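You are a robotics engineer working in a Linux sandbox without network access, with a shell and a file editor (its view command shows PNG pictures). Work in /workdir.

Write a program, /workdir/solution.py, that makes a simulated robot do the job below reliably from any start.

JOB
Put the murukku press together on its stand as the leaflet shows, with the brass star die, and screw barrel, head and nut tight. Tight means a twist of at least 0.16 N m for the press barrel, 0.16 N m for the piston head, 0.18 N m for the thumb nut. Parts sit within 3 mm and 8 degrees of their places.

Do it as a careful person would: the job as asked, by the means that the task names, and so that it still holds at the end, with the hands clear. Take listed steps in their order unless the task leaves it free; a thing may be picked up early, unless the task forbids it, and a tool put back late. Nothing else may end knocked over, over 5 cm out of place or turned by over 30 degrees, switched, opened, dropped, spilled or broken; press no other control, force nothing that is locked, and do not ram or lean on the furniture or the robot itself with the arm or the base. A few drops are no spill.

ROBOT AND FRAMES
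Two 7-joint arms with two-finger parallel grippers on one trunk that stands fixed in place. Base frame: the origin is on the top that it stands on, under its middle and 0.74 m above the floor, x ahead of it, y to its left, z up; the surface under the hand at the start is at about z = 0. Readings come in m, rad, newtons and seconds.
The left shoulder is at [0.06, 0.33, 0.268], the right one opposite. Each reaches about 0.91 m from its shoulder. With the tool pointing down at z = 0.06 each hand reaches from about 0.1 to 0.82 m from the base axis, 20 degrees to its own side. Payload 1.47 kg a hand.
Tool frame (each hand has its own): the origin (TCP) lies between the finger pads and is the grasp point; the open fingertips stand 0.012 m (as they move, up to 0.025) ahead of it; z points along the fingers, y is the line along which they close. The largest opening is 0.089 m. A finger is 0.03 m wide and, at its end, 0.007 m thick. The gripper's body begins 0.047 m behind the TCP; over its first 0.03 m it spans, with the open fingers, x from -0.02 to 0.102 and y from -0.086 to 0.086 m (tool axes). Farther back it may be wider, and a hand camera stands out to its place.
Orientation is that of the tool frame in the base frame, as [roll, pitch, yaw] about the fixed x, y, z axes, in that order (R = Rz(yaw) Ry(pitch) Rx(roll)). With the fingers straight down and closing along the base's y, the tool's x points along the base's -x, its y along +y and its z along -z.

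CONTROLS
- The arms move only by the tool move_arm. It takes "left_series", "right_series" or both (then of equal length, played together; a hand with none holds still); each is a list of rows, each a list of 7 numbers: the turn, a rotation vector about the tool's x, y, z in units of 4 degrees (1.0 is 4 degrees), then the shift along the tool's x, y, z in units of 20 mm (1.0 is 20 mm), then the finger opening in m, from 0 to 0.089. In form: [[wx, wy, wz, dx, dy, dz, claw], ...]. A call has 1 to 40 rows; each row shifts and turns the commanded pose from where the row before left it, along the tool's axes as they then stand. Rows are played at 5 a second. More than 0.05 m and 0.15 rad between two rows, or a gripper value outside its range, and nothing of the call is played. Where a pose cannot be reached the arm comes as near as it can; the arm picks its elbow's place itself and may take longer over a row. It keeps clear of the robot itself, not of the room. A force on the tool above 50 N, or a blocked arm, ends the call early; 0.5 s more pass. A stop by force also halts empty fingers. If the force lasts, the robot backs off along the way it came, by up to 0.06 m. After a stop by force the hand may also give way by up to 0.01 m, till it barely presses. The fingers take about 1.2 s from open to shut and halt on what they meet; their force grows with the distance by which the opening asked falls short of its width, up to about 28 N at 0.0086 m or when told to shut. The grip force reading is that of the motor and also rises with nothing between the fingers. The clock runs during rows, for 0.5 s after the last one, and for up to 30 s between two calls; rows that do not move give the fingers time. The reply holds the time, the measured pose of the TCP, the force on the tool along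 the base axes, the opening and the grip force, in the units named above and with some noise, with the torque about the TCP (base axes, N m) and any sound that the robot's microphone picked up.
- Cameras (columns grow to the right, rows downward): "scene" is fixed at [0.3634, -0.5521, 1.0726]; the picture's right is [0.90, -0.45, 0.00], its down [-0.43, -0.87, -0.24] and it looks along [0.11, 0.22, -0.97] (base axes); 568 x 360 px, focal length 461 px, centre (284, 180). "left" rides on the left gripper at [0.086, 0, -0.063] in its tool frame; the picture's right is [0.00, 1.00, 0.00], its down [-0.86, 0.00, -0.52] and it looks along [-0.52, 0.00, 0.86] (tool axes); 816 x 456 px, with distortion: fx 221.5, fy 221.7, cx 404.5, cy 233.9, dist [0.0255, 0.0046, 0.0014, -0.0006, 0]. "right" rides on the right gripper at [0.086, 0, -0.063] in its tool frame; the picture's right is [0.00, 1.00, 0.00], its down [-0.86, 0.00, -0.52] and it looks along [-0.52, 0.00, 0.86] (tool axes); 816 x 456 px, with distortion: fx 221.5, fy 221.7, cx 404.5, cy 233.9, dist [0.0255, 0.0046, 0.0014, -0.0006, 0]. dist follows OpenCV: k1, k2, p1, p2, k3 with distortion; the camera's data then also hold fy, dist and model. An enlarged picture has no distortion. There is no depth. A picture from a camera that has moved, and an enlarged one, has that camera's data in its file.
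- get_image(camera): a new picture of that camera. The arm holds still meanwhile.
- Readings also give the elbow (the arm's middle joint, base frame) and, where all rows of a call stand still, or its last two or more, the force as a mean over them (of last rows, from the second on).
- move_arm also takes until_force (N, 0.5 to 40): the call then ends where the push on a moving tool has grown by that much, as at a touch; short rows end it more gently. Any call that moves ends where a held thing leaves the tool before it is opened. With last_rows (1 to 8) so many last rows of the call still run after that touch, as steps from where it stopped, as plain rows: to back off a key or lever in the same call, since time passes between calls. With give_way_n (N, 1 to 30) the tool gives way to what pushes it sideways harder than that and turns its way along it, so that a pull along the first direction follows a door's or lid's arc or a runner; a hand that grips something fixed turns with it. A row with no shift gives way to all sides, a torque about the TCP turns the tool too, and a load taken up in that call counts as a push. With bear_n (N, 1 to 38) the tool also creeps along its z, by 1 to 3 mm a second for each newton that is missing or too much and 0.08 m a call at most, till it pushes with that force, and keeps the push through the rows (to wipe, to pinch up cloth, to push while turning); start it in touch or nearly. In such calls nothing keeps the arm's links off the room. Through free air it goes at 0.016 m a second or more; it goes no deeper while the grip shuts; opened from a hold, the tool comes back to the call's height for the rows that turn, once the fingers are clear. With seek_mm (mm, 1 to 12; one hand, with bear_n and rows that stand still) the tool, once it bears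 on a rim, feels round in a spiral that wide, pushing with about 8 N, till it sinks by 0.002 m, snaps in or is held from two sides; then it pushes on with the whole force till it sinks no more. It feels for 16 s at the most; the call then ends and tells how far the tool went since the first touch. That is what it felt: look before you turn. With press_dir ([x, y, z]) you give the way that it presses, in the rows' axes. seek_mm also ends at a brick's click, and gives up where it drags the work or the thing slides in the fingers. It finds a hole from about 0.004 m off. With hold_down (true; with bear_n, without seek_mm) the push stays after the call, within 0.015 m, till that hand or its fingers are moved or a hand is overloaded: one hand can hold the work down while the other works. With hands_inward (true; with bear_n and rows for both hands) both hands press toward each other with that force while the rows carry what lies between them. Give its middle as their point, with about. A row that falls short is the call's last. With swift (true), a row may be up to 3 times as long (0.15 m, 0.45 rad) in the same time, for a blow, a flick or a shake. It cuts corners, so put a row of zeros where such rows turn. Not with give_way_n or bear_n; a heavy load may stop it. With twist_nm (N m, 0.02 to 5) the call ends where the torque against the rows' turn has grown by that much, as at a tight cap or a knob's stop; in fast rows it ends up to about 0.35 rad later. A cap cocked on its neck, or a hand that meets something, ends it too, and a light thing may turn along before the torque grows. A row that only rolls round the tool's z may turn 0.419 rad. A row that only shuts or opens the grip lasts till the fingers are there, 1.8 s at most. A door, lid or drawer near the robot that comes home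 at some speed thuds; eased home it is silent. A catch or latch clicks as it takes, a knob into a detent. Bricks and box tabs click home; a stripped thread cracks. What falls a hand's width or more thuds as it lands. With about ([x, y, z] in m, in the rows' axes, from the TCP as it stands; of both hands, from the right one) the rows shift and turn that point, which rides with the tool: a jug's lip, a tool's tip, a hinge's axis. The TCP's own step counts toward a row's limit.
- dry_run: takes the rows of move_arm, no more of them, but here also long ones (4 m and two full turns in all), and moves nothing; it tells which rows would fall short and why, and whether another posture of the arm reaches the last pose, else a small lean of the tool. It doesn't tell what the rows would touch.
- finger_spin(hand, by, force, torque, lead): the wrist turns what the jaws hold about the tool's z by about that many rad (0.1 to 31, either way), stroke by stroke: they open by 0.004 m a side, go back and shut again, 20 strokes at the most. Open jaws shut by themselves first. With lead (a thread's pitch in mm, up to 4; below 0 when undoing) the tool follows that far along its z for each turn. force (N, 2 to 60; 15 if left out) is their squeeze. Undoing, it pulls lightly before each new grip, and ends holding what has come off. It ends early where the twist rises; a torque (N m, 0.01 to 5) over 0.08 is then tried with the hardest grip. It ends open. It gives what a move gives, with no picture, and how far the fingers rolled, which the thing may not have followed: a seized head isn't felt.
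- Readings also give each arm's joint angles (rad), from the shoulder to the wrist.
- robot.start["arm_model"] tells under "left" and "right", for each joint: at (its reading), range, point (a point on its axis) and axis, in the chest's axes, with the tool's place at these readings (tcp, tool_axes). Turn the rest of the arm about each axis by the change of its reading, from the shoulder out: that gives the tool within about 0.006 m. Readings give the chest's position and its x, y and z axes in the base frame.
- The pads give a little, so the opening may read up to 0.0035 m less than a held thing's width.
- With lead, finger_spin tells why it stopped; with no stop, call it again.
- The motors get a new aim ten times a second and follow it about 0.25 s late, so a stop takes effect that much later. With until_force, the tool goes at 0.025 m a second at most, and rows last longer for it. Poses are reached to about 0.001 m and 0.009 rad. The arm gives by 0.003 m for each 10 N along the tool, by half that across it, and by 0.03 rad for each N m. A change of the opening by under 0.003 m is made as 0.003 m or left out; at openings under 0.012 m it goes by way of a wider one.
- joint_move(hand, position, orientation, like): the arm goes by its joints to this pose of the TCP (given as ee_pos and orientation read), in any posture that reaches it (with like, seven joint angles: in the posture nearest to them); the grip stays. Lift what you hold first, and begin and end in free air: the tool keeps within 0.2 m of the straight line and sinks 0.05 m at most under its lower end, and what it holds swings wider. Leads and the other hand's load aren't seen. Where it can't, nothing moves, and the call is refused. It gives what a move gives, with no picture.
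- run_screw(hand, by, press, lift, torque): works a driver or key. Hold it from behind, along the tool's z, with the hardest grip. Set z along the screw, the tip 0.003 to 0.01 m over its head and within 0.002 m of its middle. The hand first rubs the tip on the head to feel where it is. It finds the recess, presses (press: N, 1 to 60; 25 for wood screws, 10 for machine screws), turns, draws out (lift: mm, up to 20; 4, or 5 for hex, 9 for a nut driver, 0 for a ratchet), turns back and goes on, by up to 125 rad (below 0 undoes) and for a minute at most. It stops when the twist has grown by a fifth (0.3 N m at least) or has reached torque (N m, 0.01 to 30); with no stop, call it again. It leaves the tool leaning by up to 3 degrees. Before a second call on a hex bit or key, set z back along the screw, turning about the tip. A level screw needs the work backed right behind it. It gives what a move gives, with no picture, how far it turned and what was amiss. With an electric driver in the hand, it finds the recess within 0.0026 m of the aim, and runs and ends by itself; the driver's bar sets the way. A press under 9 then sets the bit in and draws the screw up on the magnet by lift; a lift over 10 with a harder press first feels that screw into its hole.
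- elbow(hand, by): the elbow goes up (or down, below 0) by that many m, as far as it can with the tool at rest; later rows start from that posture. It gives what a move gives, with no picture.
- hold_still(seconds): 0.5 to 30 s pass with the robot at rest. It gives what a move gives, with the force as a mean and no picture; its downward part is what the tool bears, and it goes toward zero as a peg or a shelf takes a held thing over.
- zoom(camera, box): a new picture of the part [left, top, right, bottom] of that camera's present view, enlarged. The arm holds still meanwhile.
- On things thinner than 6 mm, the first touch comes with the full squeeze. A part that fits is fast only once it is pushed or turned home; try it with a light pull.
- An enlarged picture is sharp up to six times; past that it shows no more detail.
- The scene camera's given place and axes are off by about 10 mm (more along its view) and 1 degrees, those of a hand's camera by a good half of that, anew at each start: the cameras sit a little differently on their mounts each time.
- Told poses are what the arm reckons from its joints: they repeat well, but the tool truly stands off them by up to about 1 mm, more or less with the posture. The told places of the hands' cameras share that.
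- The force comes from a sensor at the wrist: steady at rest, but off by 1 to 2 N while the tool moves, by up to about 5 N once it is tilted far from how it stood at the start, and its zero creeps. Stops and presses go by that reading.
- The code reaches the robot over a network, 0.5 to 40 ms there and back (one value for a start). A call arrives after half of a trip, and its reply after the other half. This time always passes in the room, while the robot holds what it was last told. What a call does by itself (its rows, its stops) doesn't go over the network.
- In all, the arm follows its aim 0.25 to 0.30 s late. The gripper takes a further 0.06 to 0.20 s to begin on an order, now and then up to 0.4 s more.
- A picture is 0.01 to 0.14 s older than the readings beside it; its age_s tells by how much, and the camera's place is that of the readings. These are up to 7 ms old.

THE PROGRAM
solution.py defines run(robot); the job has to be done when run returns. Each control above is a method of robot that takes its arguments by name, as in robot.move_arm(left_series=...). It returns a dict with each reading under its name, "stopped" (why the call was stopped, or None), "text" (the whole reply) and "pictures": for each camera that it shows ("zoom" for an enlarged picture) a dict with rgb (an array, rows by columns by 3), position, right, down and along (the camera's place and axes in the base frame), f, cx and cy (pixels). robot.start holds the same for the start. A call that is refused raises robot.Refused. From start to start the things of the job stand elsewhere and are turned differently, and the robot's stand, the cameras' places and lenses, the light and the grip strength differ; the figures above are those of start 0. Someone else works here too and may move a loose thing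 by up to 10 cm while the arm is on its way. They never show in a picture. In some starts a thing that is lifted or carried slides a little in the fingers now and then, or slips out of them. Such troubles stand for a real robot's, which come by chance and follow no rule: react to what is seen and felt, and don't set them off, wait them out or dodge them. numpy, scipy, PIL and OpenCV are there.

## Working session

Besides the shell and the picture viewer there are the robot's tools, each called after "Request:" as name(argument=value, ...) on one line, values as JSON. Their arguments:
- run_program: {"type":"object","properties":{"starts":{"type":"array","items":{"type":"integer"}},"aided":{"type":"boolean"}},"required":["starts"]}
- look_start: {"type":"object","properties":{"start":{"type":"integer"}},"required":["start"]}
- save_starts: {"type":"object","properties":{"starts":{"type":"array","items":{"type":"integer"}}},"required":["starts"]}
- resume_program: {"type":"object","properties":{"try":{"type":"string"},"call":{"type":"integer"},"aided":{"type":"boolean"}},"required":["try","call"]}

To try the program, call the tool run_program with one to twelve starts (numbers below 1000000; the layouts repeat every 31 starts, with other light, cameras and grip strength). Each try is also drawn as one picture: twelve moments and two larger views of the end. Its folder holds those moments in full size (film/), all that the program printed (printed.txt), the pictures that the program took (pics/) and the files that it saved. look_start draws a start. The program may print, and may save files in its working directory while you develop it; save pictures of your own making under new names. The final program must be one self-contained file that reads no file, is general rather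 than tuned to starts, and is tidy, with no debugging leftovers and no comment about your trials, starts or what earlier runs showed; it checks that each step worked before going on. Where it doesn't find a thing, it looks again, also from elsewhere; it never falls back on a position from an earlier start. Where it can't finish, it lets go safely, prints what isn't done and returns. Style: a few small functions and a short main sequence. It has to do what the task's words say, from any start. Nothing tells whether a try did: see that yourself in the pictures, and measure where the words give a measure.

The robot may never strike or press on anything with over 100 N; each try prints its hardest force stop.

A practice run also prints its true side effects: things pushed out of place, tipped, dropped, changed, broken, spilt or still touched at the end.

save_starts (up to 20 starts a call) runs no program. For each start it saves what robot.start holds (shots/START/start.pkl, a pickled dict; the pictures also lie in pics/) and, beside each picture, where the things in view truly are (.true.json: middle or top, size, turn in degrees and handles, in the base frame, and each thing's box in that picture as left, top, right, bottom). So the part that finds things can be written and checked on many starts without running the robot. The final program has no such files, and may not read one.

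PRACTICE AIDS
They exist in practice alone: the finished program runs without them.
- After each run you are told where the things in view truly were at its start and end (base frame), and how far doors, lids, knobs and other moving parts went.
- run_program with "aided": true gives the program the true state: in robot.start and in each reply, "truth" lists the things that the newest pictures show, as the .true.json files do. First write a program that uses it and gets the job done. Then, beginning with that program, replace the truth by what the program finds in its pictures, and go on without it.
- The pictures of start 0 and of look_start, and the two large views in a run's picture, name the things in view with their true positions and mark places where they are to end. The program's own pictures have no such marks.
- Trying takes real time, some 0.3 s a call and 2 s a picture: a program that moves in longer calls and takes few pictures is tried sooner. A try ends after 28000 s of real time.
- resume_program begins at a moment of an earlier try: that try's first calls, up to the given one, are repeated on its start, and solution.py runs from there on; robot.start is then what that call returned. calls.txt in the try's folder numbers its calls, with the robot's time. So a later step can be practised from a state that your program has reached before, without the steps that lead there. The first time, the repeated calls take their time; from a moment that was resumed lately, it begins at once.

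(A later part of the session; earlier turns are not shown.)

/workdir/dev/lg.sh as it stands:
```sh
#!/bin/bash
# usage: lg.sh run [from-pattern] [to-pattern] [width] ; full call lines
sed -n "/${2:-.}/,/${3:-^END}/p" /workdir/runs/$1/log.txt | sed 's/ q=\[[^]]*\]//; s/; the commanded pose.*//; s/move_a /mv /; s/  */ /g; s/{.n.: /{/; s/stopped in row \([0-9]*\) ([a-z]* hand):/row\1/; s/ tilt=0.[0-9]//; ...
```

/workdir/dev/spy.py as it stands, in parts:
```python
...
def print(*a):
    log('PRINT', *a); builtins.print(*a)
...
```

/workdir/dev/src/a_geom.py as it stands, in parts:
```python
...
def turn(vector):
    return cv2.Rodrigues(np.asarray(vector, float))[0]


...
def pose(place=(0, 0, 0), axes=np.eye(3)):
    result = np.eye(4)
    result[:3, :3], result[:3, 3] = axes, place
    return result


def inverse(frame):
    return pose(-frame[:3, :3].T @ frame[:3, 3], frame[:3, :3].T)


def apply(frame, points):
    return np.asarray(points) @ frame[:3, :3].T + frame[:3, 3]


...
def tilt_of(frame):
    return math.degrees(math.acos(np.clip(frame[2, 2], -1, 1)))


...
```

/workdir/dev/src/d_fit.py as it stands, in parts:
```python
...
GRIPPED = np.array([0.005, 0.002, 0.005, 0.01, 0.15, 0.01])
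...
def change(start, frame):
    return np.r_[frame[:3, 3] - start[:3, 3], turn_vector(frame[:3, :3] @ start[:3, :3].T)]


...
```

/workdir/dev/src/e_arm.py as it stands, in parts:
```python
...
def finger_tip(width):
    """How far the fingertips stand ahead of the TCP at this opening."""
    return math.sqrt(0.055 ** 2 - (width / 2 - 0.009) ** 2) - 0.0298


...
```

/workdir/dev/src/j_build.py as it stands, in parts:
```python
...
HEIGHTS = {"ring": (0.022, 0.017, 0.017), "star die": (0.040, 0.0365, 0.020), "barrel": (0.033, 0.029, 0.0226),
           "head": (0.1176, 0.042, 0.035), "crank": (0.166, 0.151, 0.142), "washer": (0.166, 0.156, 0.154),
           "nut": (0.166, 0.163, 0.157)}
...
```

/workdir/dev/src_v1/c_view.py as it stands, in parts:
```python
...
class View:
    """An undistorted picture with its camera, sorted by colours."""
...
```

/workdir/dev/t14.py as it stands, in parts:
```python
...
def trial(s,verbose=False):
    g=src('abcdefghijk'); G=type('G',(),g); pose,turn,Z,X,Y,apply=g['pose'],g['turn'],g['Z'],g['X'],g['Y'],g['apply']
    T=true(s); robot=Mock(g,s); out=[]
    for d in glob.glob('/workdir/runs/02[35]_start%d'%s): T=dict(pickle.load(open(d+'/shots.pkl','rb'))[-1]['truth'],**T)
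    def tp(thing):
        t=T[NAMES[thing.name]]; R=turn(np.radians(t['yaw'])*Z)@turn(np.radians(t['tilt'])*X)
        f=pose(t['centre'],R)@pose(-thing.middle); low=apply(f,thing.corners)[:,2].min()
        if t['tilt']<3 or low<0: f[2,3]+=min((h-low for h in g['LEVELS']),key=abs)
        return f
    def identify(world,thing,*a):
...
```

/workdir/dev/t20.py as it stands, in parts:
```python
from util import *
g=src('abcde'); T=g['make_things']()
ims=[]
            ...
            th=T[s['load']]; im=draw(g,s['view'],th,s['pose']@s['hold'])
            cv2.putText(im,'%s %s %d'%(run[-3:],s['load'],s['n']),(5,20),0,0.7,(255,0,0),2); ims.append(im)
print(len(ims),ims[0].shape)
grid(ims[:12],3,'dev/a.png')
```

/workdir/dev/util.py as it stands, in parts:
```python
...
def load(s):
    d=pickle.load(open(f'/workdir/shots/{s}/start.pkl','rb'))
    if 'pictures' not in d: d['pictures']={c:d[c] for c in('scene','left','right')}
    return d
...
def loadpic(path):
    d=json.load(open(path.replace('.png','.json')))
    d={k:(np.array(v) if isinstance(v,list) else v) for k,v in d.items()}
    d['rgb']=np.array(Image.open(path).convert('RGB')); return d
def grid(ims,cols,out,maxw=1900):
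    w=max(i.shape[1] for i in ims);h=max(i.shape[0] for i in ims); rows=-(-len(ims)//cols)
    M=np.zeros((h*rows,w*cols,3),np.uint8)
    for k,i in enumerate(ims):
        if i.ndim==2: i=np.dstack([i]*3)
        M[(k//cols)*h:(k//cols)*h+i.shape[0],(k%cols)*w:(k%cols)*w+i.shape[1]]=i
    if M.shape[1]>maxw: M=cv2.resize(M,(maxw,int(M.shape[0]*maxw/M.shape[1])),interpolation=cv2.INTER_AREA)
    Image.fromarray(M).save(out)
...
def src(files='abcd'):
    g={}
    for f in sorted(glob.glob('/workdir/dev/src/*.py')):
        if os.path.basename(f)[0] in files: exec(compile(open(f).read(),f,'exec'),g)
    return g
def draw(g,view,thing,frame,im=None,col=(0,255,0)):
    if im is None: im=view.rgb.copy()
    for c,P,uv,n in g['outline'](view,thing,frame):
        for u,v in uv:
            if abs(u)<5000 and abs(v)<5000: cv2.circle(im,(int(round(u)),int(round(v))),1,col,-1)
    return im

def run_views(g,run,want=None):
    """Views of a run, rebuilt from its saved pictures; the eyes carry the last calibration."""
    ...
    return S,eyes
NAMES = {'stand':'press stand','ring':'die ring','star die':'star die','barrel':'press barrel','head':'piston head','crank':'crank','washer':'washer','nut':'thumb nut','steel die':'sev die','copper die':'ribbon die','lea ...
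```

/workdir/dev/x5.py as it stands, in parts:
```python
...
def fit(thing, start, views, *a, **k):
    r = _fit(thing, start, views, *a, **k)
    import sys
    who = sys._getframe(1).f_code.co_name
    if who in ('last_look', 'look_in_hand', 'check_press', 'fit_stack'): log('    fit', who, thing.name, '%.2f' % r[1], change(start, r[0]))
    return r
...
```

```bash
cd /workdir; for r in 0 13; do dev/lg.sh 029_start$r "STEP 2" "END" 170 | sed -n '/> check_press/,$p' | grep -v 'mv . {2}' | head -22; echo; done; tail -22 runs/029_start3/log.txt | cut -c1-200
```

```text
> check_press right
 fit check_press stand 0.98 [-0.0025 -0.0007 0. -0. -0. 0.0365]
> look_in_hand right
 fit look_in_hand barrel 0.61 [-0. 0.0009 0.0018 -0.0002 -0.0002 0.0001]
 fit look_in_hand barrel 0.58 [-0.0041 -0.0021 0.0039 -0.0232 0.0848 -0.0002]
 fit look_in_hand barrel 0.86 [0.0061 0.0025 0.0015 0.0076 -0.0324 0.0003]
 = look_in_hand barrel None slid [-0.0151 -0.0042 0.0049 -0.071 0.2571 -0.0004] [0.4671 -0.2076 0.1033] true [0.471, -0.206, 0.1] tilt 0 yaw -176.0
 #175 mv r {3} t=367 p=[0.462 -0.2091 0.1409] tilt=15.1 yaw=-165 f=[-0.2 0.3 -2.9] tq=[-0.05 -0.01 -0.02] w=0.0497 g=28 
> seat right
 #176 mv r {1} t=368 p=[0.4645 -0.2137 0.1416] tilt=15.0 yaw=-165 f=[-0.3 0.6 -3.2] tq=[-0.08 -0.05 -0.04] w=0.0497 g=28 
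 #177 mv r {28, until_force: 3} t=372 p=[0.4637 -0.2142 0.1235] tilt=15.0 yaw=-165 f=[-0.1 0.5 -2.6] tq=[-0.05 -0.01 -0.02] w=0.0497 g=28 row20 FORCE
 = foot_height 0.0355
 #179 mv r {18, until_force: 3} t=375 p=[0.4629 -0.2099 0.1232] tilt=15.4 yaw=-165 f=[-0.3 0.5 -3. ] tq=[-0.07 -0.04 -0.02] w=0.0497 g=28 row6 FORCE
 = foot_height 0.0327
 #181 mv r {18, until_force: 3} t=377 p=[0.4642 -0.2096 0.1233] tilt=15.4 yaw=-165 f=[-0.2 0.7 -3. ] tq=[-0.1 -0.02 -0.04] w=0.0497 g=28 row5 FORCE
 = foot_height 0.0328
 #183 mv r {18, until_force: 3} t=380 p=[0.4644 -0.2096 0.1235] tilt=15.2 yaw=-165 f=[-0.3 0.7 -3.1] tq=[-0.09 -0.05 -0.04] w=0.0497 g=28 row6 FORCE
 = foot_height 0.0330
 #185 mv r {18, until_force: 3} t=383 p=[0.4617 -0.2084 0.1236] tilt=15.4 yaw=-165 f=[-0.1 0.3 -3. ] tq=[-0.04 -0.01 -0.03] w=0.0497 g=28 row6 FORCE
 = foot_height 0.0332
 #187 mv r {18, until_force: 3} t=385 p=[0.4621 -0.2106 0.123 ] tilt=15.1 yaw=-165 f=[0. 0.6 -3.1] tq=[-0.08 0. -0.03] w=0.0497 g=28 row6 FORCE
 = foot_height 0.0325

> check_press right
 fit check_press stand 0.98 [-0.0002 0.0007 -0. 0. 0. -0.0546]
> look_in_hand right
 fit look_in_hand barrel 0.68 [-0.0026 -0.0017 0.0005 -0.0192 0.0092 0. ]
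 fit look_in_hand barrel 0.64 [-0.0023 -0.0025 0.0034 -0.0396 0.0197 -0.0008]
 fit look_in_hand barrel 0.89 [0.0013 0.0048 0.0011 0.0206 -0.0124 0.0001]
 = look_in_hand barrel None slid [-0.0087 -0.015 0.0045 -0.2388 0.1384 -0.0004] [0.1993 -0.048 0.1022] true [0.201, -0.045, 0.1] tilt 180 yaw -98.0
 #185 mv r {3} t=367 p=[0.1975 -0.0503 0.1409] tilt=15.6 yaw=-120 f=[-0.1 0.1 -2.1] tq=[-0.04 0.01 0.01] w=0.0497 g=28 
> seat right
 #186 mv r {1} t=368 p=[0.2027 -0.0523 0.1409] tilt=15.5 yaw=-120 f=[-0.3 0.2 -2.3] tq=[-0.05 -0.02 -0.01] w=0.0497 g=28 
 #187 mv r {1} t=368 p=[0.2016 -0.0531 0.1415] tilt=16.0 yaw=-120 f=[-0.3 0.2 -2.3] tq=[-0.06 -0.02 -0.01] w=0.0497 g=28 
 #188 mv r {28, until_force: 3} t=373 p=[0.2011 -0.0529 0.1239] tilt=16.0 yaw=-120 f=[-0.3 0. -2. ] tq=[-0.04 -0.02 0. ] w=0.0497 g=28 row19 FORCE
 = foot_height 0.0351
 #190 mv r {18, until_force: 3} t=375 p=[0.1978 -0.051 0.1228] tilt=15.9 yaw=-120 f=[-0.5 0.3 -2.1] tq=[-0.07 -0.05 -0.02] w=0.0497 g=28 row6 FORCE
 = foot_height 0.0319
 #192 mv r {17, until_force: 3} t=378 p=[0.1982 -0.0507 0.1227] tilt=15.9 yaw=-120 f=[-0.2 0.2 -2. ] tq=[-0.06 0. 0. ] w=0.0497 g=28 row6 FORCE
 = foot_height 0.0318
 #194 mv r {17, until_force: 3} t=381 p=[0.1978 -0.0496 0.1231] tilt=15.8 yaw=-120 f=[-0.4 0.1 -2.2] tq=[-0.03 -0.05 0. ] w=0.0497 g=28 row6 FORCE
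 = foot_height 0.0322
 #196 mv r {17, until_force: 3} t=383 p=[0.1966 -0.0493 0.1236] tilt=15.9 yaw=-120 f=[-0.5 0.1 -1.8] tq=[-0.03 -0.08 -0.02] w=0.0497 g=27 row4 FORCE
 = foot_height 0.0327
 #198 mv r {18, until_force: 3} t=386 p=[0.1969 -0.0504 0.123 ] tilt=15.9 yaw=-120 f=[-0.2 -0.1 -1.1] tq=[-0.03 -0.02 0. ] w=0.0497 g=28 row5 FORCE

  File "solution.py", line 1121, in gauge_stack
    if not any(spot_stand(world, view_station(world, place), place, 0.2) for place in places):
           ~~~^^^^^^^^^^^^^^^^^^^^^^^^^^^^^^^^^^^^^^^^^^^^^^^^^^^^^^^^^^^^^^^^^^^^^^^^^^^^^^^
  File "solution.py", line 1121, in <genexpr>
    if not any(spot_stand(world, view_station(world, place), place, 0.2) for place in places):
               ~~~~~~~~~~^^^^^^^^^^^^^^^^^^^^^^^^^^^^^^^^^^^^^^^^^^^^^^^
  File "solution.py", line 1085, in spot_stand
    frame, score = best_place(views, stand_marks(), spread(grid(middle, half, 0.02), [np.eye(3)]), 0.02, 0)
                   ~~~~~~~~~~^^^^^^^^^^^^^^^^^^^^^^^^^^^^^^^^^^^^^^^^^^^^^^^^^^^^^^^^^^^^^^^^^^^^^^^^^^^^^^
  File "solution.py", line 845, in best_place
    scores = agreement(views, marks, frames)
  File "solution.py", line 839, in agreement
    total += weight * (np.nansum(shown, 0) / np.maximum(counts, 1) * np.minimum(1, counts / 2)).mean(1)
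                      ~~~~~~~~~~~~~~~~~~~~~~~~~~~~~~~~~~~~~~~~~~~~~~~~~~~~~~~~~~~~~~~~~~~~~~~~~~~~~~^^^
    rcount = _count_reduce_items(arr, axis, keepdims=keepdims, where=where)
    items *= arr.shape[mu.normalize_axis_index(ax, arr.ndim)]
                       ~~~~~~~~~~~~~~~~~~~~~~~^^^^^^^^^^^^^^
numpy.exceptions.AxisError: axis 1 is out of bounds for array of dimension 0

END real 362 cpu 120
```

```bash
cd /workdir; cat > dev/t21.py <<'E'
from util import *
import util
g=src('abcdefghij'); T=g['make_things'](); globals().update({k:v for k,v in g.items() if not k.startswith('__') and k not in('grid',)})
ims=[]; ORDER=['ring','star die','barrel','head','crank','washer','nut']
for run in sys.argv[1:]:
    S,eyes=run_views(g,run,lambda s:False)
    for s in S:
        if s['tag'].startswith('look_in_hand') and s['load']!='washer':
            th=T[s['load']]; v=View(loadpic(s['file']),eyes[s['side']]); P=s['pose']; f0=P@s['hold']
            t=s['truth'][NAMES[s['load']]]; others=[]
            for n in ORDER[:ORDER.index(s['load'])]:
                T[n].pose=pose(np.array(s['truth']['press stand']['centre'])*(1,1,0)+HEIGHTS[n][2]*Z,turn(np.radians(s['truth'][NAMES[n]]['yaw'])*Z)); others.append(T[n])
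            tr=(np.array(t['centre'])-apply(f0,th.middle))@P[:3,:3]*1000
            pads=pose((finger_tip(s['width'])-0.006)*Z); out=''
            for a in (0,0.3,-0.3):
                st=P@pads@pose(axes=turn(a*Y))@inverse(pads)@s['hold']
                fr,m=fit(th,st,[v],GRIPPED,others=others,axes=P[:3,:3])
                d=(apply(fr,th.middle)-apply(f0,th.middle))@P[:3,:3]*1000
                out+=' | %5.1f %5.1f r%5.1f m%.2f'%(d[0],d[2],np.degrees(change(f0,fr)[3:]@P[:3,1]),m)
                if a==0: im=draw(g,v,th,fr)
                if a==-0.3: draw(g,v,th,fr,im,(255,0,255))
            print(run[:3]+run[9:].ljust(3),str(s['n']).ljust(3),s['load'].ljust(8),'true %5.1f %5.1f'%(tr[0],tr[2]),'tilt %3d/%3.0f'%(t['tilt'],tilt_of(f0)),out)
            cv2.putText(im,'%s %s %d'%(run[-3:],s['load'],s['n']),(5,20),0,0.7,(255,0,0),2)
            if s['load']=='barrel' and run[:3]=='029': ims.append(im)
util.grid(ims[:6],3,'dev/a.png')
E
python dev/t21.py 027_start28 027_start2 027_start3 029_start18 029_start2 029_start0 029_start13 029_start1 029_start3
```

```text
02728  70  ring     true  -0.7  -0.4 tilt   0/  0  |  -2.5   0.1 r -2.1 m0.88 |  -2.1  -0.2 r -1.6 m0.88 |  -2.8   0.4 r -2.6 m0.89
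02728  96  star die true  -1.2   0.6 tilt   0/  0  |  -1.3  -0.8 r -0.1 m1.00 |  -1.1  -1.5 r  1.7 m1.00 |  -1.4  -0.2 r -1.9 m1.00
02728  139 barrel   true   1.2  -1.4 tilt   1/  0  |   2.2  -2.2 r  0.4 m0.99 |  10.5   3.5 r 14.1 m1.00 |  -0.9 -10.4 r-10.8 m0.97
02728  164 barrel   true  -0.8   0.7 tilt   0/  0  |  -2.3   0.3 r  0.5 m0.79 |   4.6  -4.9 r 16.8 m0.48 |  -4.5  -1.0 r-14.7 m0.94
02728  233 head     true   0.8   0.9 tilt   1/  0  |  -2.7   3.7 r  3.2 m0.96 |  -4.5  -2.6 r 17.0 m0.40 | -11.8   6.8 r -5.4 m0.49
02728  254 head     true  -0.9   0.2 tilt   0/  0  |  -3.8   1.5 r  1.3 m0.99 |   2.9  -1.9 r 11.1 m0.49 |  -8.3   3.3 r-11.5 m0.58
02728  327 crank    true   0.7  -1.8 tilt   0/  0  |   0.4  -1.2 r -0.4 m0.90 |   0.0  -2.9 r  3.2 m0.90 |  -3.9   6.6 r -7.5 m0.71
02728  349 crank    true  -0.6  -1.0 tilt   0/  0  |  -2.0  -0.1 r -1.7 m0.99 |  -2.1   2.0 r  5.1 m0.82 |  -0.8  -2.5 r -8.9 m0.87
0272   130 ring     true  -2.2  -1.3 tilt   1/  0  |  -2.3  -0.6 r -2.8 m0.85 |  -1.7  -1.5 r -0.7 m0.85 |  -2.6  -0.3 r -3.6 m0.86
0272   153 star die true   0.0   0.0 tilt   0/  0  |   0.7  -1.4 r -0.4 m1.00 |   0.9  -2.0 r  0.6 m1.00 |   0.3  -0.7 r -1.4 m1.00
0272   181 barrel   true   0.9   0.5 tilt   0/  0  |   2.9   1.5 r  4.7 m0.90 |   6.2   8.4 r 14.6 m0.88 |  -2.8  -7.3 r-16.1 m0.53
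0272   214 barrel   true   0.3   0.2 tilt   0/  0  |  -2.0  -1.0 r -0.5 m0.69 |   5.0  -5.3 r 14.3 m0.50 |  -4.8  -1.7 r-13.4 m0.94
0272   299 head     true   1.9  -1.3 tilt   0/  0  |  -0.5  -2.2 r  3.1 m1.00 |   2.6  -2.5 r 12.7 m0.88 |  -4.4  -5.0 r-16.9 m1.00
0272   332 head     true  -1.4  -1.0 tilt   0/  0  |  -2.2   0.1 r  1.0 m0.97 |   2.3  -3.1 r  9.6 m0.65 |  -6.3   2.5 r-13.1 m0.68
0272   415 crank    true  -1.2   0.1 tilt   0/  0  |   0.2  -0.6 r -1.9 m0.76 |  -2.8   8.1 r 14.0 m0.72 |   2.5  -3.7 r-10.6 m0.68
0273   58  ring     true  -0.2   0.5 tilt   4/  0  |  -1.0   0.6 r -6.7 m0.84 |  -0.9  -0.3 r -1.9 m0.75 |  -0.8   1.2 r -9.8 m0.85
0273   88  ring     true  -2.9   5.3 tilt   2/  0  |  -3.6   4.5 r -4.0 m0.88 |  -3.3   3.9 r -2.7 m0.86 |  -4.0   5.1 r -6.2 m0.89
0273   133 star die true   1.2   1.5 tilt  14/ 15  |   0.3   2.2 r  2.3 m0.65 |   2.5   1.0 r 22.8 m0.59 |  -1.2   1.0 r -3.0 m0.64
02918  64  ring     true   0.7  -0.2 tilt   0/  0  |  -2.0  -0.5 r -2.4 m0.89 |  -1.6  -1.0 r -1.5 m0.87 |  -2.3  -0.3 r -2.9 m0.89
02918  89  star die true   0.8   0.3 tilt   0/  0  |  -0.3  -1.1 r -0.1 m1.00 |  -0.7  -1.7 r  2.6 m1.00 |   0.6  -0.2 r -4.9 m1.00
02918  114 barrel   true  -2.0   1.5 tilt 179/  0  |  -3.0   1.1 r  1.2 m0.97 |  -0.8  -2.6 r 19.7 m0.58 |   1.1   1.8 r-17.0 m0.69
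02918  138 barrel   true  -0.3  -0.8 tilt 180/  0  |  -2.0  -1.6 r  1.1 m0.82 |   3.8  -5.5 r 14.4 m0.57 |  -4.8  -3.0 r-14.5 m0.96
0292   96  ring     true  -1.4  -0.3 tilt   1/  0  |  -1.6  -0.6 r -2.9 m0.86 |  -0.8  -1.7 r -0.6 m0.86 |  -1.8  -0.3 r -3.5 m0.85
0292   120 star die true  -0.3  -0.8 tilt   0/  0  |   0.8  -2.3 r  0.1 m1.00 |   1.0  -3.1 r  1.7 m1.00 |   0.6  -1.0 r -2.8 m1.00
0292   146 barrel   true  -0.6   0.6 tilt   0/  0  |   1.9   0.9 r  4.4 m0.96 |   5.8   8.2 r 15.2 m0.97 |  -1.9  -9.1 r-12.7 m0.54
0292   178 barrel   true   0.2  -1.0 tilt   0/  0  |  -1.5  -2.4 r -0.1 m0.71 |   4.2  -6.4 r 14.9 m0.48 |  -4.3  -3.2 r-13.8 m0.94
0290   61  ring     true  -0.5  -1.4 tilt   0/  0  |  -2.9  -1.0 r -2.4 m0.86 |  -2.2  -1.7 r -1.2 m0.86 |  -3.2  -0.8 r -3.0 m0.85
0290   86  star die true   1.2  -0.3 tilt   0/  0  |   0.2  -2.2 r  0.4 m1.00 |   0.1  -2.8 r  2.3 m1.00 |   0.9  -1.5 r -3.1 m1.00
0290   150 barrel   true   3.6   2.5 tilt   1/  0  |   2.2  -0.3 r  1.0 m0.96 |   6.9   8.9 r 14.6 m0.95 |  -0.1  -9.3 r-12.8 m0.57
0290   174 barrel   true   1.1   0.1 tilt   0/  0  |  -0.1  -1.7 r -0.7 m0.73 |   3.6  -4.1 r 13.6 m0.48 |  -2.7  -3.1 r-14.2 m0.94
0290   256 barrel   true   3.7   1.1 tilt  12/  0  |   0.5  -2.1 r  1.4 m0.79 |   3.1  -1.1 r 11.6 m0.72 |  -8.2  -4.2 r-14.5 m0.54
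0290   291 barrel   true  -0.1  -0.3 tilt   0/  0  |  -1.1  -1.7 r -0.1 m0.77 |   3.5  -4.7 r 13.7 m0.50 |  -3.2  -3.5 r-14.6 m0.96
0290   373 barrel   true   3.6   0.2 tilt  13/  0  |   0.8  -2.3 r  2.0 m0.80 |   3.4  -1.4 r 12.8 m0.73 |  -8.4  -4.2 r-14.3 m0.49
0290   397 barrel   true   0.9  -1.2 tilt   1/  0  |  -1.1  -2.4 r  0.2 m0.77 |   3.4  -5.3 r 13.9 m0.50 |  -3.5  -3.9 r-14.1 m0.93
02913  89  ring     true   0.9  -2.6 tilt   0/  0  |  -1.7  -2.0 r -2.7 m0.84 |  -1.4  -2.3 r -2.1 m0.84 |  -2.0  -1.7 r -3.1 m0.84
02913  124 star die true   0.3  -1.1 tilt   0/  0  |  -0.0  -2.0 r  0.4 m1.00 |   0.1  -2.8 r  2.3 m1.00 |   1.2  -1.1 r -5.2 m1.00
02913  153 barrel   true  -1.8   2.7 tilt 176/  0  |  -4.5   3.1 r -1.7 m0.96 |  -3.5   3.3 r 28.5 m0.31 |  -4.5   2.6 r-17.4 m0.65
02913  184 barrel   true  -0.9  -0.4 tilt 180/  0  |  -1.1  -0.7 r  0.2 m0.79 |   5.0  -4.5 r 14.2 m0.53 |  -4.0  -2.7 r-15.4 m0.97
02913  267 barrel   true   2.3   0.3 tilt 169/  0  |   0.1  -3.4 r -1.6 m0.81 |   1.8  -0.7 r 11.3 m0.71 |  -7.1  -5.7 r-14.3 m0.69
02913  298 barrel   true   0.1  -0.7 tilt 180/  0  |  -0.9  -1.4 r  0.3 m0.78 |   4.7  -5.6 r 14.3 m0.50 |  -3.2  -2.8 r-16.2 m0.95
0291   75  ring     true   0.4   0.6 tilt   0/  0  |  -1.0   0.1 r -2.1 m0.89 |  -0.7  -0.2 r -1.6 m0.88 |  -1.3   0.3 r -2.5 m0.90
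0291   110 star die true   1.2  -0.3 tilt   1/  0  |   0.8  -2.3 r  0.1 m1.00 |   0.9  -2.9 r  1.9 m1.00 |   1.2  -1.4 r -3.3 m1.00
0293   58  ring     true   0.1   0.5 tilt   4/  0  |  -0.6  -0.2 r -6.8 m0.87 |  -0.4  -1.2 r -2.1 m0.72 |  -0.7   0.5 r -9.9 m0.85
```

View /workdir/dev/a.png

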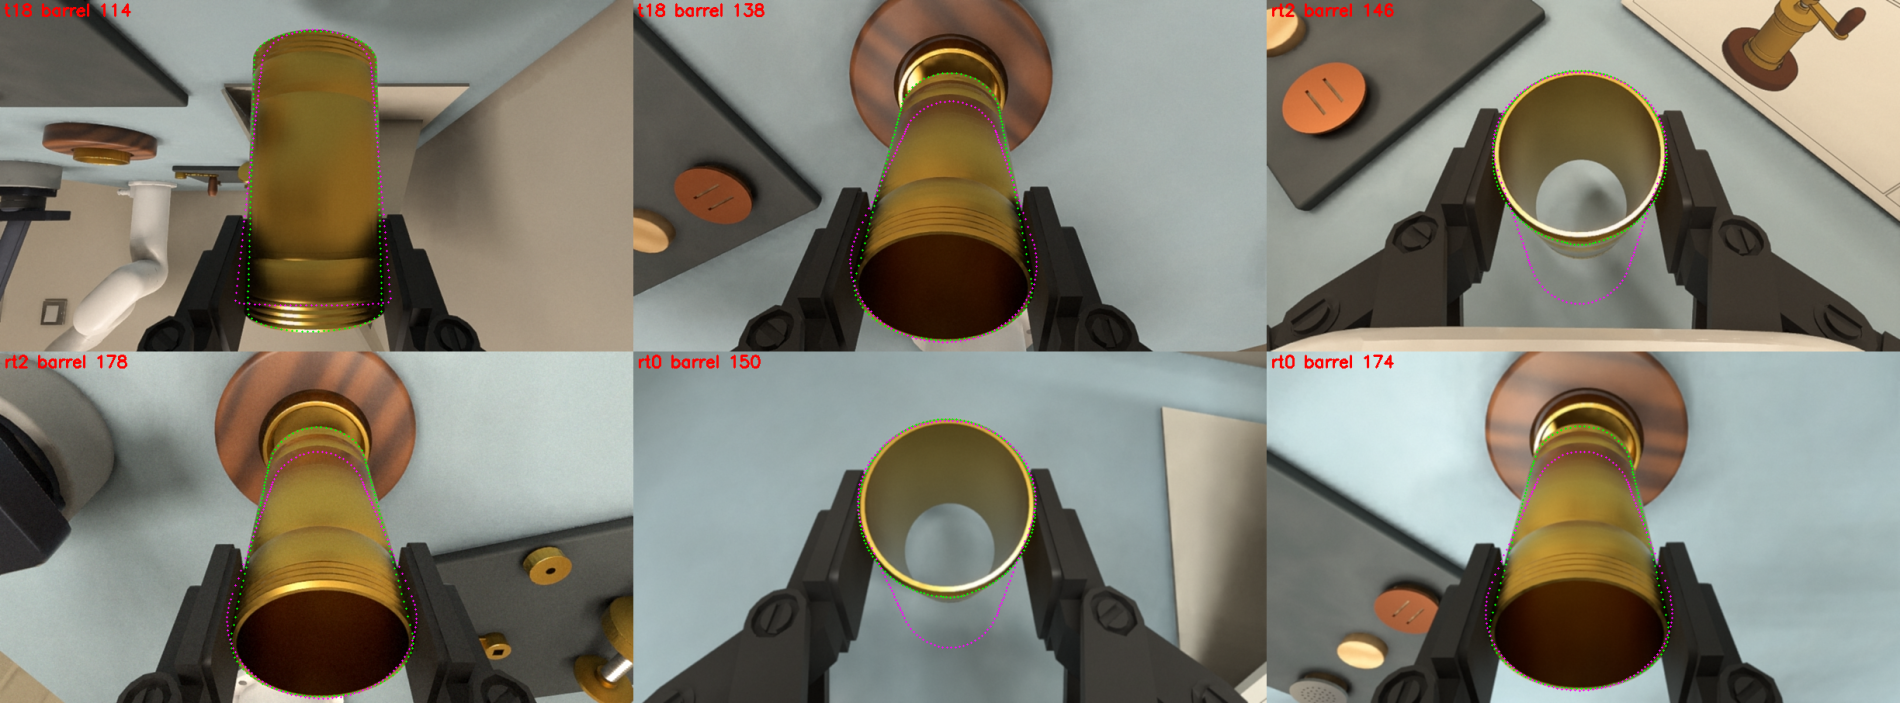

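```bash
cd /workdir; dev/lg.sh 029_start3 "STEP 0" "Traceback" 190 | tail -32; echo; dev/lg.sh 029_start1 "STEP 2" "Traceback" 190 | head -60
```

```text
==== STEP 0 ring in the stand call 41 real 184 cpu 42
 = choose_plan ring left False
> inspect ring left
> calibrate left
 #43 mv l {15} t=109 p=[0.4579 0.6004 0.1399] yaw=-60 f=[0.2 -0.1 0.1] tq=[0.01 0.03 0.01] w=0.0888 g=0 
 #44 mv l {1} t=110 p=[0.4596 0.5989 0.1401] yaw=-60 f=[-0.1 0.1 -0.3] tq=[-0.01 -0.02 0. ] w=0.0888 g=0 
 #47 mv l {29} t=117 p=[0.4602 0.5993 0.1408] yaw=150 f=[0.2 -0.2 0. ] tq=[0.03 0.03 -0.01] w=0.0888 g=0 
 = inspect ring True [0.4576 0.5993 0.0172] tilt 15.1 true [0.457, 0.6, 0.016] tilt 18 yaw -116.0
 = choose_plan ring left False
> pick ring left
 #50 mv l {18} t=124 p=[0.4586 0.608 0.1074] tilt=5.3 yaw=-118 f=[0.1 0. 0.2] tq=[0.02 0.01 0. ] w=0.0720 g=0 
> last_look ring left
 fit last_look ring 0.85 [-0.0005 -0.0006 0. -0. 0. -0.0231]
 #52 mv l {1} t=125 p=[0.459 0.6052 0.0781] tilt=5.3 yaw=-118 f=[0.3 -0.1 0.2] tq=[0.02 0.05 0.01] w=0.0720 g=0 
 #53 mv l {14, until_force: 6} t=128 p=[0.4586 0.6014 0.0372] tilt=5.3 yaw=-118 f=[-0.2 -0.1 0.4] tq=[0.03 -0.03 0.01] w=0.0720 g=0 
 #54 mv l {1} t=130 p=[0.4585 0.6015 0.0373] tilt=5.3 yaw=-118 f=[0.1 0. 0.6] tq=[0.01 0. 0. ] w=0.0579 g=22 
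 #55 mv l {4} t=132 p=[0.4581 0.6009 0.0774] tilt=5.3 yaw=-118 f=[0.1 0.2 -1.1] tq=[-0.03 0.02 0. ] w=0.0579 g=21 
> put_down left
 #57 mv l {12} t=136 p=[0.5738 0.5369 0.0686] tilt=10.1 yaw=-120 f=[0.2 -0.2 -1.1] tq=[0.04 0.03 0.02] w=0.0579 g=21 
> look_in_hand left
 fit look_in_hand ring 0.87 [-0.0009 -0.0013 0.0001 -0.1026 0.0603 -0.0003]
 = look_in_hand ring None slid [-0.0008 -0.0014 0.0001 -0.1026 0.0603 -0.0003] [0.575 0.539 0.0485] true [0.575, 0.54, 0.048] tilt 4 yaw -118.0
 #59 mv l {1} t=137 p=[0.5735 0.5368 0.0631] tilt=17.0 yaw=-120 f=[-0.1 -0.4 -1. ] tq=[0.07 -0.01 0.01] w=0.0579 g=21 
 #60 mv l {32, until_force: 3} t=143 p=[0.5735 0.5369 0.0291] tilt=17.0 yaw=-120 f=[0.3 -0.2 0.5] tq=[0.07 -0.04 0.03] w=0.0579 g=22 row26 FORCE
 #61 mv l {1} t=144 p=[0.5735 0.5369 0.0291] tilt=17.0 yaw=-120 f=[0.1 -0.6 0.1] tq=[0.09 0.02 0.03] w=0.0715 g=0 
 #62 mv l {5} t=146 p=[0.5627 0.5186 0.0963] tilt=17.0 yaw=-120 f=[0. -0.3 0. ] tq=[0.06 0. 0.02] w=0.0715 g=0 
 = choose_plan ring left True
> gauge_stack left
> calibrate left
 fit fit_stack stand 0.00 [0. 0. 0. 0. 0. 0.]
Traceback (most recent call last):

==== STEP 2 barrel in the ring call 119 real 321 cpu 62
 = choose_plan barrel left False
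> inspect barrel left
> calibrate left
 #121 mv l {16} t=238 p=[0.721 0.2588 0.1414] yaw=150 f=[0.1 -0.3 0.6] tq=[0.04 0.01 -0.01] w=0.0888 g=0 
 #122 mv l {1} t=239 p=[0.7212 0.2563 0.14 ] yaw=150 f=[0.2 -0.1 0.3] tq=[0.01 0.02 0. ] w=0.0888 g=0 
 #125 mv l {26} t=246 p=[0.7208 0.2562 0.1395] yaw=-75 f=[0.2 -0.1 0.5] tq=[0.02 0.02 0.01] w=0.0888 g=0 
 = identify barrel False [0.7212 0.2568 0.0352] tilt 102.9 true [1.122, 0.378, 0.025] tilt 90 yaw -165.0
 = inspect barrel False lost true [1.122, 0.378, 0.025] tilt 90 yaw -165.0
> search barrel
 #128 mv l {6} t=248 p=[0.694 0.3529 0.2698] yaw=-75 f=[0. 0. 0.] tq=[0.01 0. 0. ] w=0.0888 g=0 
 #129 mv l {1} t=249 p=[0.6954 0.3531 0.27 ] yaw=-75 f=[0.4 -0.3 0.3] tq=[0.04 0.05 0. ] w=0.0888 g=0 
 #131 dry left left hand would fall short: row 6, 7 (row 6: the arm is stretched; short by 0.009 m and 0.209 rad; another posture of the arm reaches the last pose)
 #133 mv l {38} t=258 p=[0.7085 0.2085 0.2693] yaw=75 f=[0.1 -0.1 0.5] tq=[0.01 0.01 0. ] w=0.0888 g=0 
 = identify barrel False lost true [1.122, 0.378, 0.025] tilt 90 yaw -165.0
 #136 mv l {9} t=261 p=[0.633 0.0961 0.2686] yaw=30 f=[0.3 0.3 0.1] tq=[-0.03 0.05 0. ] w=0.0888 g=0 
 #137 mv l {1} t=262 p=[0.6335 0.0965 0.2696] yaw=30 f=[0. -0.2 0. ] tq=[0.04 0. 0. ] w=0.0888 g=0 
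 #140 mv l {40} t=271 p=[0.7113 0.2975 0.2698] yaw=-66 f=[0. -0.4 0.1] tq=[0.05 0. 0. ] w=0.0888 g=0 
 #141 mv l {4} t=272 p=[0.7174 0.3128 0.2696] yaw=-45 f=[0.2 -0.4 0.2] tq=[0.06 0.03 0. ] w=0.0888 g=0 
 = identify barrel False lost true [1.122, 0.378, 0.025] tilt 90 yaw -165.0
 #144 mv l {10} t=276 p=[0.603 0.4689 0.2689] yaw=-45 f=[0.1 -0.3 0.2] tq=[0.05 0.01 0. ] w=0.0888 g=0 
 #145 mv l {1} t=277 p=[0.6053 0.4676 0.27 ] yaw=-45 f=[-0.1 -0.1 0. ] tq=[0.02 -0.02 0. ] w=0.0888 g=0 
 #148 mv l {32} t=284 p=[0.6755 0.3957 0.2696] yaw=135 f=[0.1 0. 0.1] tq=[0. 0.02 0. ] w=0.0888 g=0 
 = identify barrel False lost true [1.122, 0.378, 0.025] tilt 90 yaw -165.0
 #151 mv l {12} t=289 p=[0.4914 0.112 0.2687] yaw=90 f=[0.2 0.1 0. ] tq=[-0.01 0.02 0. ] w=0.0888 g=0 
 #152 mv l {1} t=290 p=[0.4916 0.1138 0.2697] yaw=90 f=[0.1 0. 0.3] tq=[0. 0.02 0. ] w=0.0888 g=0 
 #155 mv l {29} t=296 p=[0.4914 0.2132 0.2702] yaw=-90 f=[0. -0.4 0.1] tq=[0.05 -0.01 0. ] w=0.0888 g=0 
 = identify barrel False lost true [1.122, 0.378, 0.025] tilt 90 yaw -165.0
Traceback (most recent call last):
```

View /workdir/runs/029_start1/film.png

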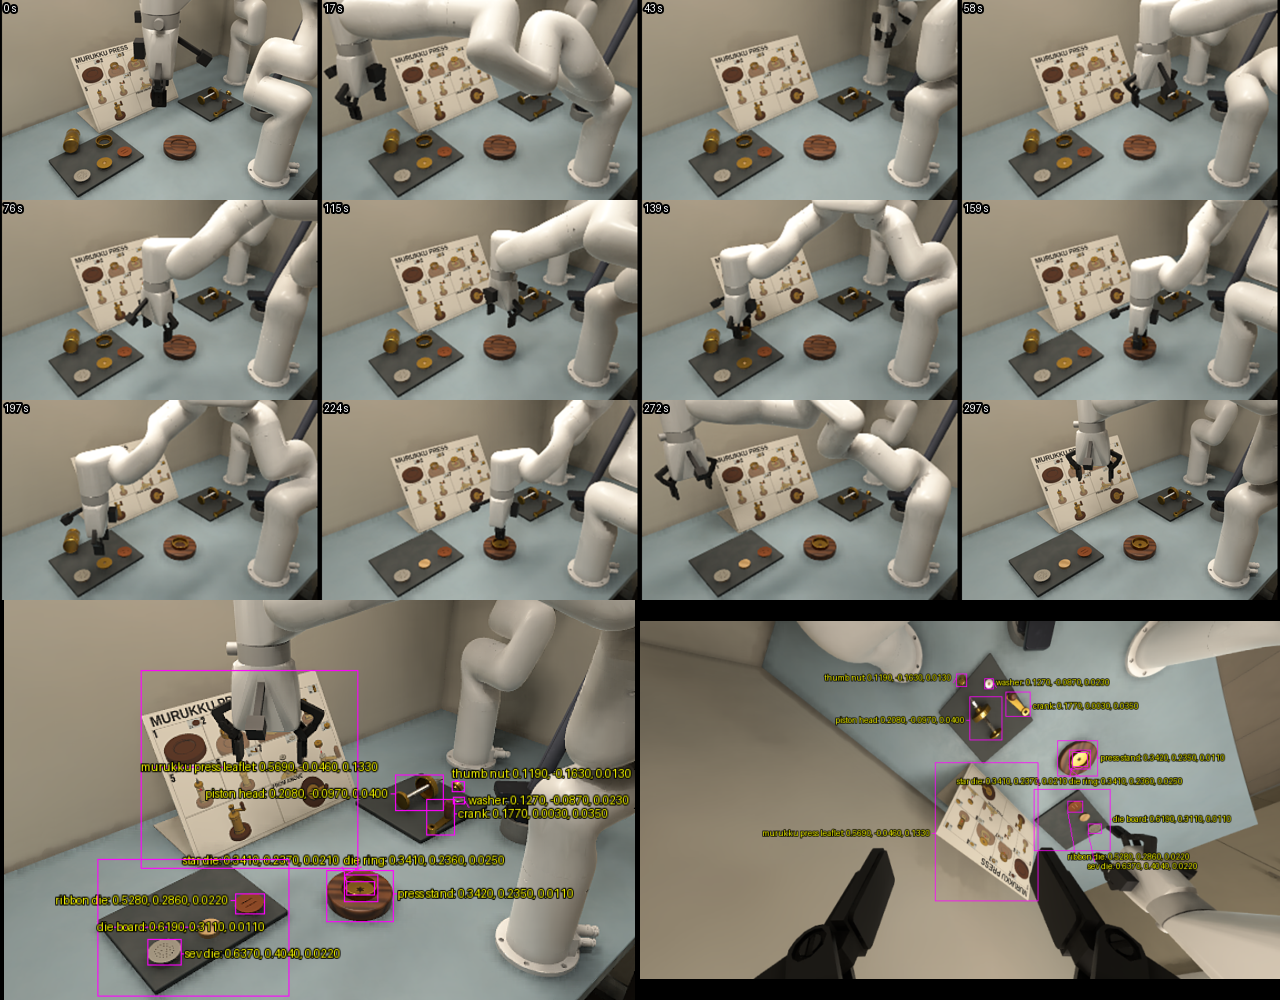

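```bash
cd /workdir; python - <<'E'
import pickle
for r in ('029_start1','029_start3'):
    S=pickle.load(open('runs/%s/shots.pkl'%r,'rb')); last=None
    for s in S:
        t=s['truth']['press barrel']; k=(t['centre'],t['yaw'],t['tilt'],t['foot_top_z'])
        if k!=last: print(r,s['n'],s['tag'],k)
        last=k
E
dev/lg.sh 029_start1 "STEP 1" "STEP 2" 190 | head -40; ls runs/029_start1/film
```

```text
029_start1 5 survey ([0.721, 0.255, 0.034], -73.0, 78, [0.0, 0.069])
029_start1 74 check_press ([0.721, 0.255, 0.034], -72.0, 78, [0.0, 0.069])
029_start1 109 check_press ([1.122, 0.378, 0.025], -165.0, 90, [-0.009, 0.058])
029_start3 5 survey ([0.39, 0.484, 0.037], 56.0, 90, [0.012, 0.062])
029_start3 58 look_in_hand ([0.391, 0.488, 0.037], 74.0, 90, [0.008, 0.065])
==== STEP 1 star die in the ring call 90 real 254 cpu 47
 = choose_plan star die left True
> inspect star die left
> calibrate left
 #92 mv l {13} t=175 p=[0.5831 0.3479 0.1416] yaw=150 f=[0. 0.1 0.5] tq=[-0.02 0. 0. ] w=0.0888 g=0 
 #93 mv l {1} t=176 p=[0.5845 0.3454 0.139 ] yaw=150 f=[0.2 -0.3 0.3] tq=[0.04 0.04 0. ] w=0.0888 g=0 
 #94 mv l {1} t=177 p=[0.5831 0.3464 0.1401] yaw=150 f=[0.2 -0.5 0.4] tq=[0.06 0.02 0.01] w=0.0888 g=0 
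 #97 mv l {29} t=184 p=[0.5829 0.347 0.1398] yaw=-60 f=[0. -0.1 0.2] tq=[0.01 0. 0. ] w=0.0888 g=0 
 = inspect star die True [0.583 0.346 0.0222] tilt 0.0 true [0.583, 0.345, 0.022] tilt 0 yaw -133.0
 = choose_plan star die left True
> pick star die left
 #100 mv l {21} t=197 p=[0.5818 0.3462 0.1108] yaw=-177 f=[0.1 -0.1 0.2] tq=[0.01 0.02 0. ] w=0.0628 g=0 
> last_look star die left
 fit last_look star die 1.00 [-0.0006 -0.0004 0. -0. 0. 0.0694]
 #102 mv l {1} t=198 p=[0.5818 0.3468 0.0804] yaw=-176 f=[0.2 -0.3 0.3] tq=[0.05 0.02 0.01] w=0.0628 g=0 
 #103 mv l {14, until_force: 6} t=202 p=[0.5816 0.3465 0.0397] yaw=-176 f=[-0.1 -0.1 0.1] tq=[0.01 -0.03 0.01] w=0.0628 g=0 
 #104 mv l {1} t=204 p=[0.5817 0.3466 0.0401] yaw=-176 f=[0. 0. 0.4] tq=[0.01 0.01 0. ] w=0.0492 g=27 
 #105 mv l {4} t=205 p=[0.5818 0.3469 0.0797] yaw=-176 f=[0. -0.5 0. ] tq=[0.07 0. 0. ] w=0.0492 g=27 
 #106 mv l {1} t=206 p=[0.5834 0.3456 0.0806] yaw=-176 f=[-0.2 -0.2 -0.3] tq=[0.03 -0.04 0. ] w=0.0492 g=27 
 #108 mv l {14} t=210 p=[0.3429 0.2364 0.08 ] yaw=165 f=[0.2 -0.3 -0.4] tq=[0.05 0.02 0. ] w=0.0488 g=26 
> check_press left
 fit check_press stand 1.00 [-0.0005 -0.0008 0. 0. -0. -0.0109]
> look_in_hand left
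 fit look_in_hand star die 0.85 [0.001 -0.0006 0.0021 0.0032 0.0155 0. ]
 = look_in_hand star die None slid [0. 0. 0. 0. 0. 0.] [0.3429 0.2364 0.0617] true [0.344, 0.236, 0.062] tilt 1 yaw -157.0
 #111 mv l {1} t=211 p=[0.3429 0.2363 0.0798] yaw=165 f=[0.2 -0.2 -0.3] tq=[0.03 0.03 0. ] w=0.0488 g=26 
 #112 mv l {30, until_force: 3} t=216 p=[0.3429 0.2363 0.0562] yaw=165 f=[-0.1 -0.2 0.8] tq=[0.03 0. 0. ] w=0.0488 g=26 row25 FORCE
 #113 mv l {1} t=217 p=[0.3429 0.2363 0.0561] yaw=165 f=[0.1 -0.2 0.5] tq=[0.03 0.01 0. ] w=0.0623 g=0 
 #114 mv l {5} t=219 p=[0.3427 0.2361 0.1267] yaw=165 f=[0.1 -0.3 0.3] tq=[0.04 -0.02 -0.01] w=0.0623 g=0 
> feel_top
 #116 mv l {14} t=224 p=[0.342 0.2362 0.0767] yaw=165 f=[0.1 -0.2 0.5] tq=[0.03 0. 0. ] w=0.0000 g=23 
 #117 mv l {1} t=224 p=[0.3425 0.2359 0.0646] yaw=165 f=[-0.1 -0.2 0.3] tq=[0.02 -0.03 0. ] w=0.0000 g=23 
 #118 mv l {26, until_force: 3} t=229 p=[0.3425 0.236 0.0468] yaw=165 f=[0.1 -0.2 0.9] tq=[0.03 0.01 0. ] w=0.0000 g=22 row20 FORCE
 #119 mv l {3} t=230 p=[0.3419 0.2371 0.0869] yaw=165 f=[0.4 -0.3 0. ] tq=[0.05 0.05 -0.01] w=0.0000 g=23 
 = feel_top 0.0223 expected 0.0224
==== STEP 2 barrel in the ring call 119 real 321 cpu 62
00_0s.png
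01_17s.png
02_43s.png
03_58s.png
04_76s.png
05_115s.png
06_139s.png
07_159s.png
08_197s.png
09_224s.png
10_272s.png
11_297s.png
```

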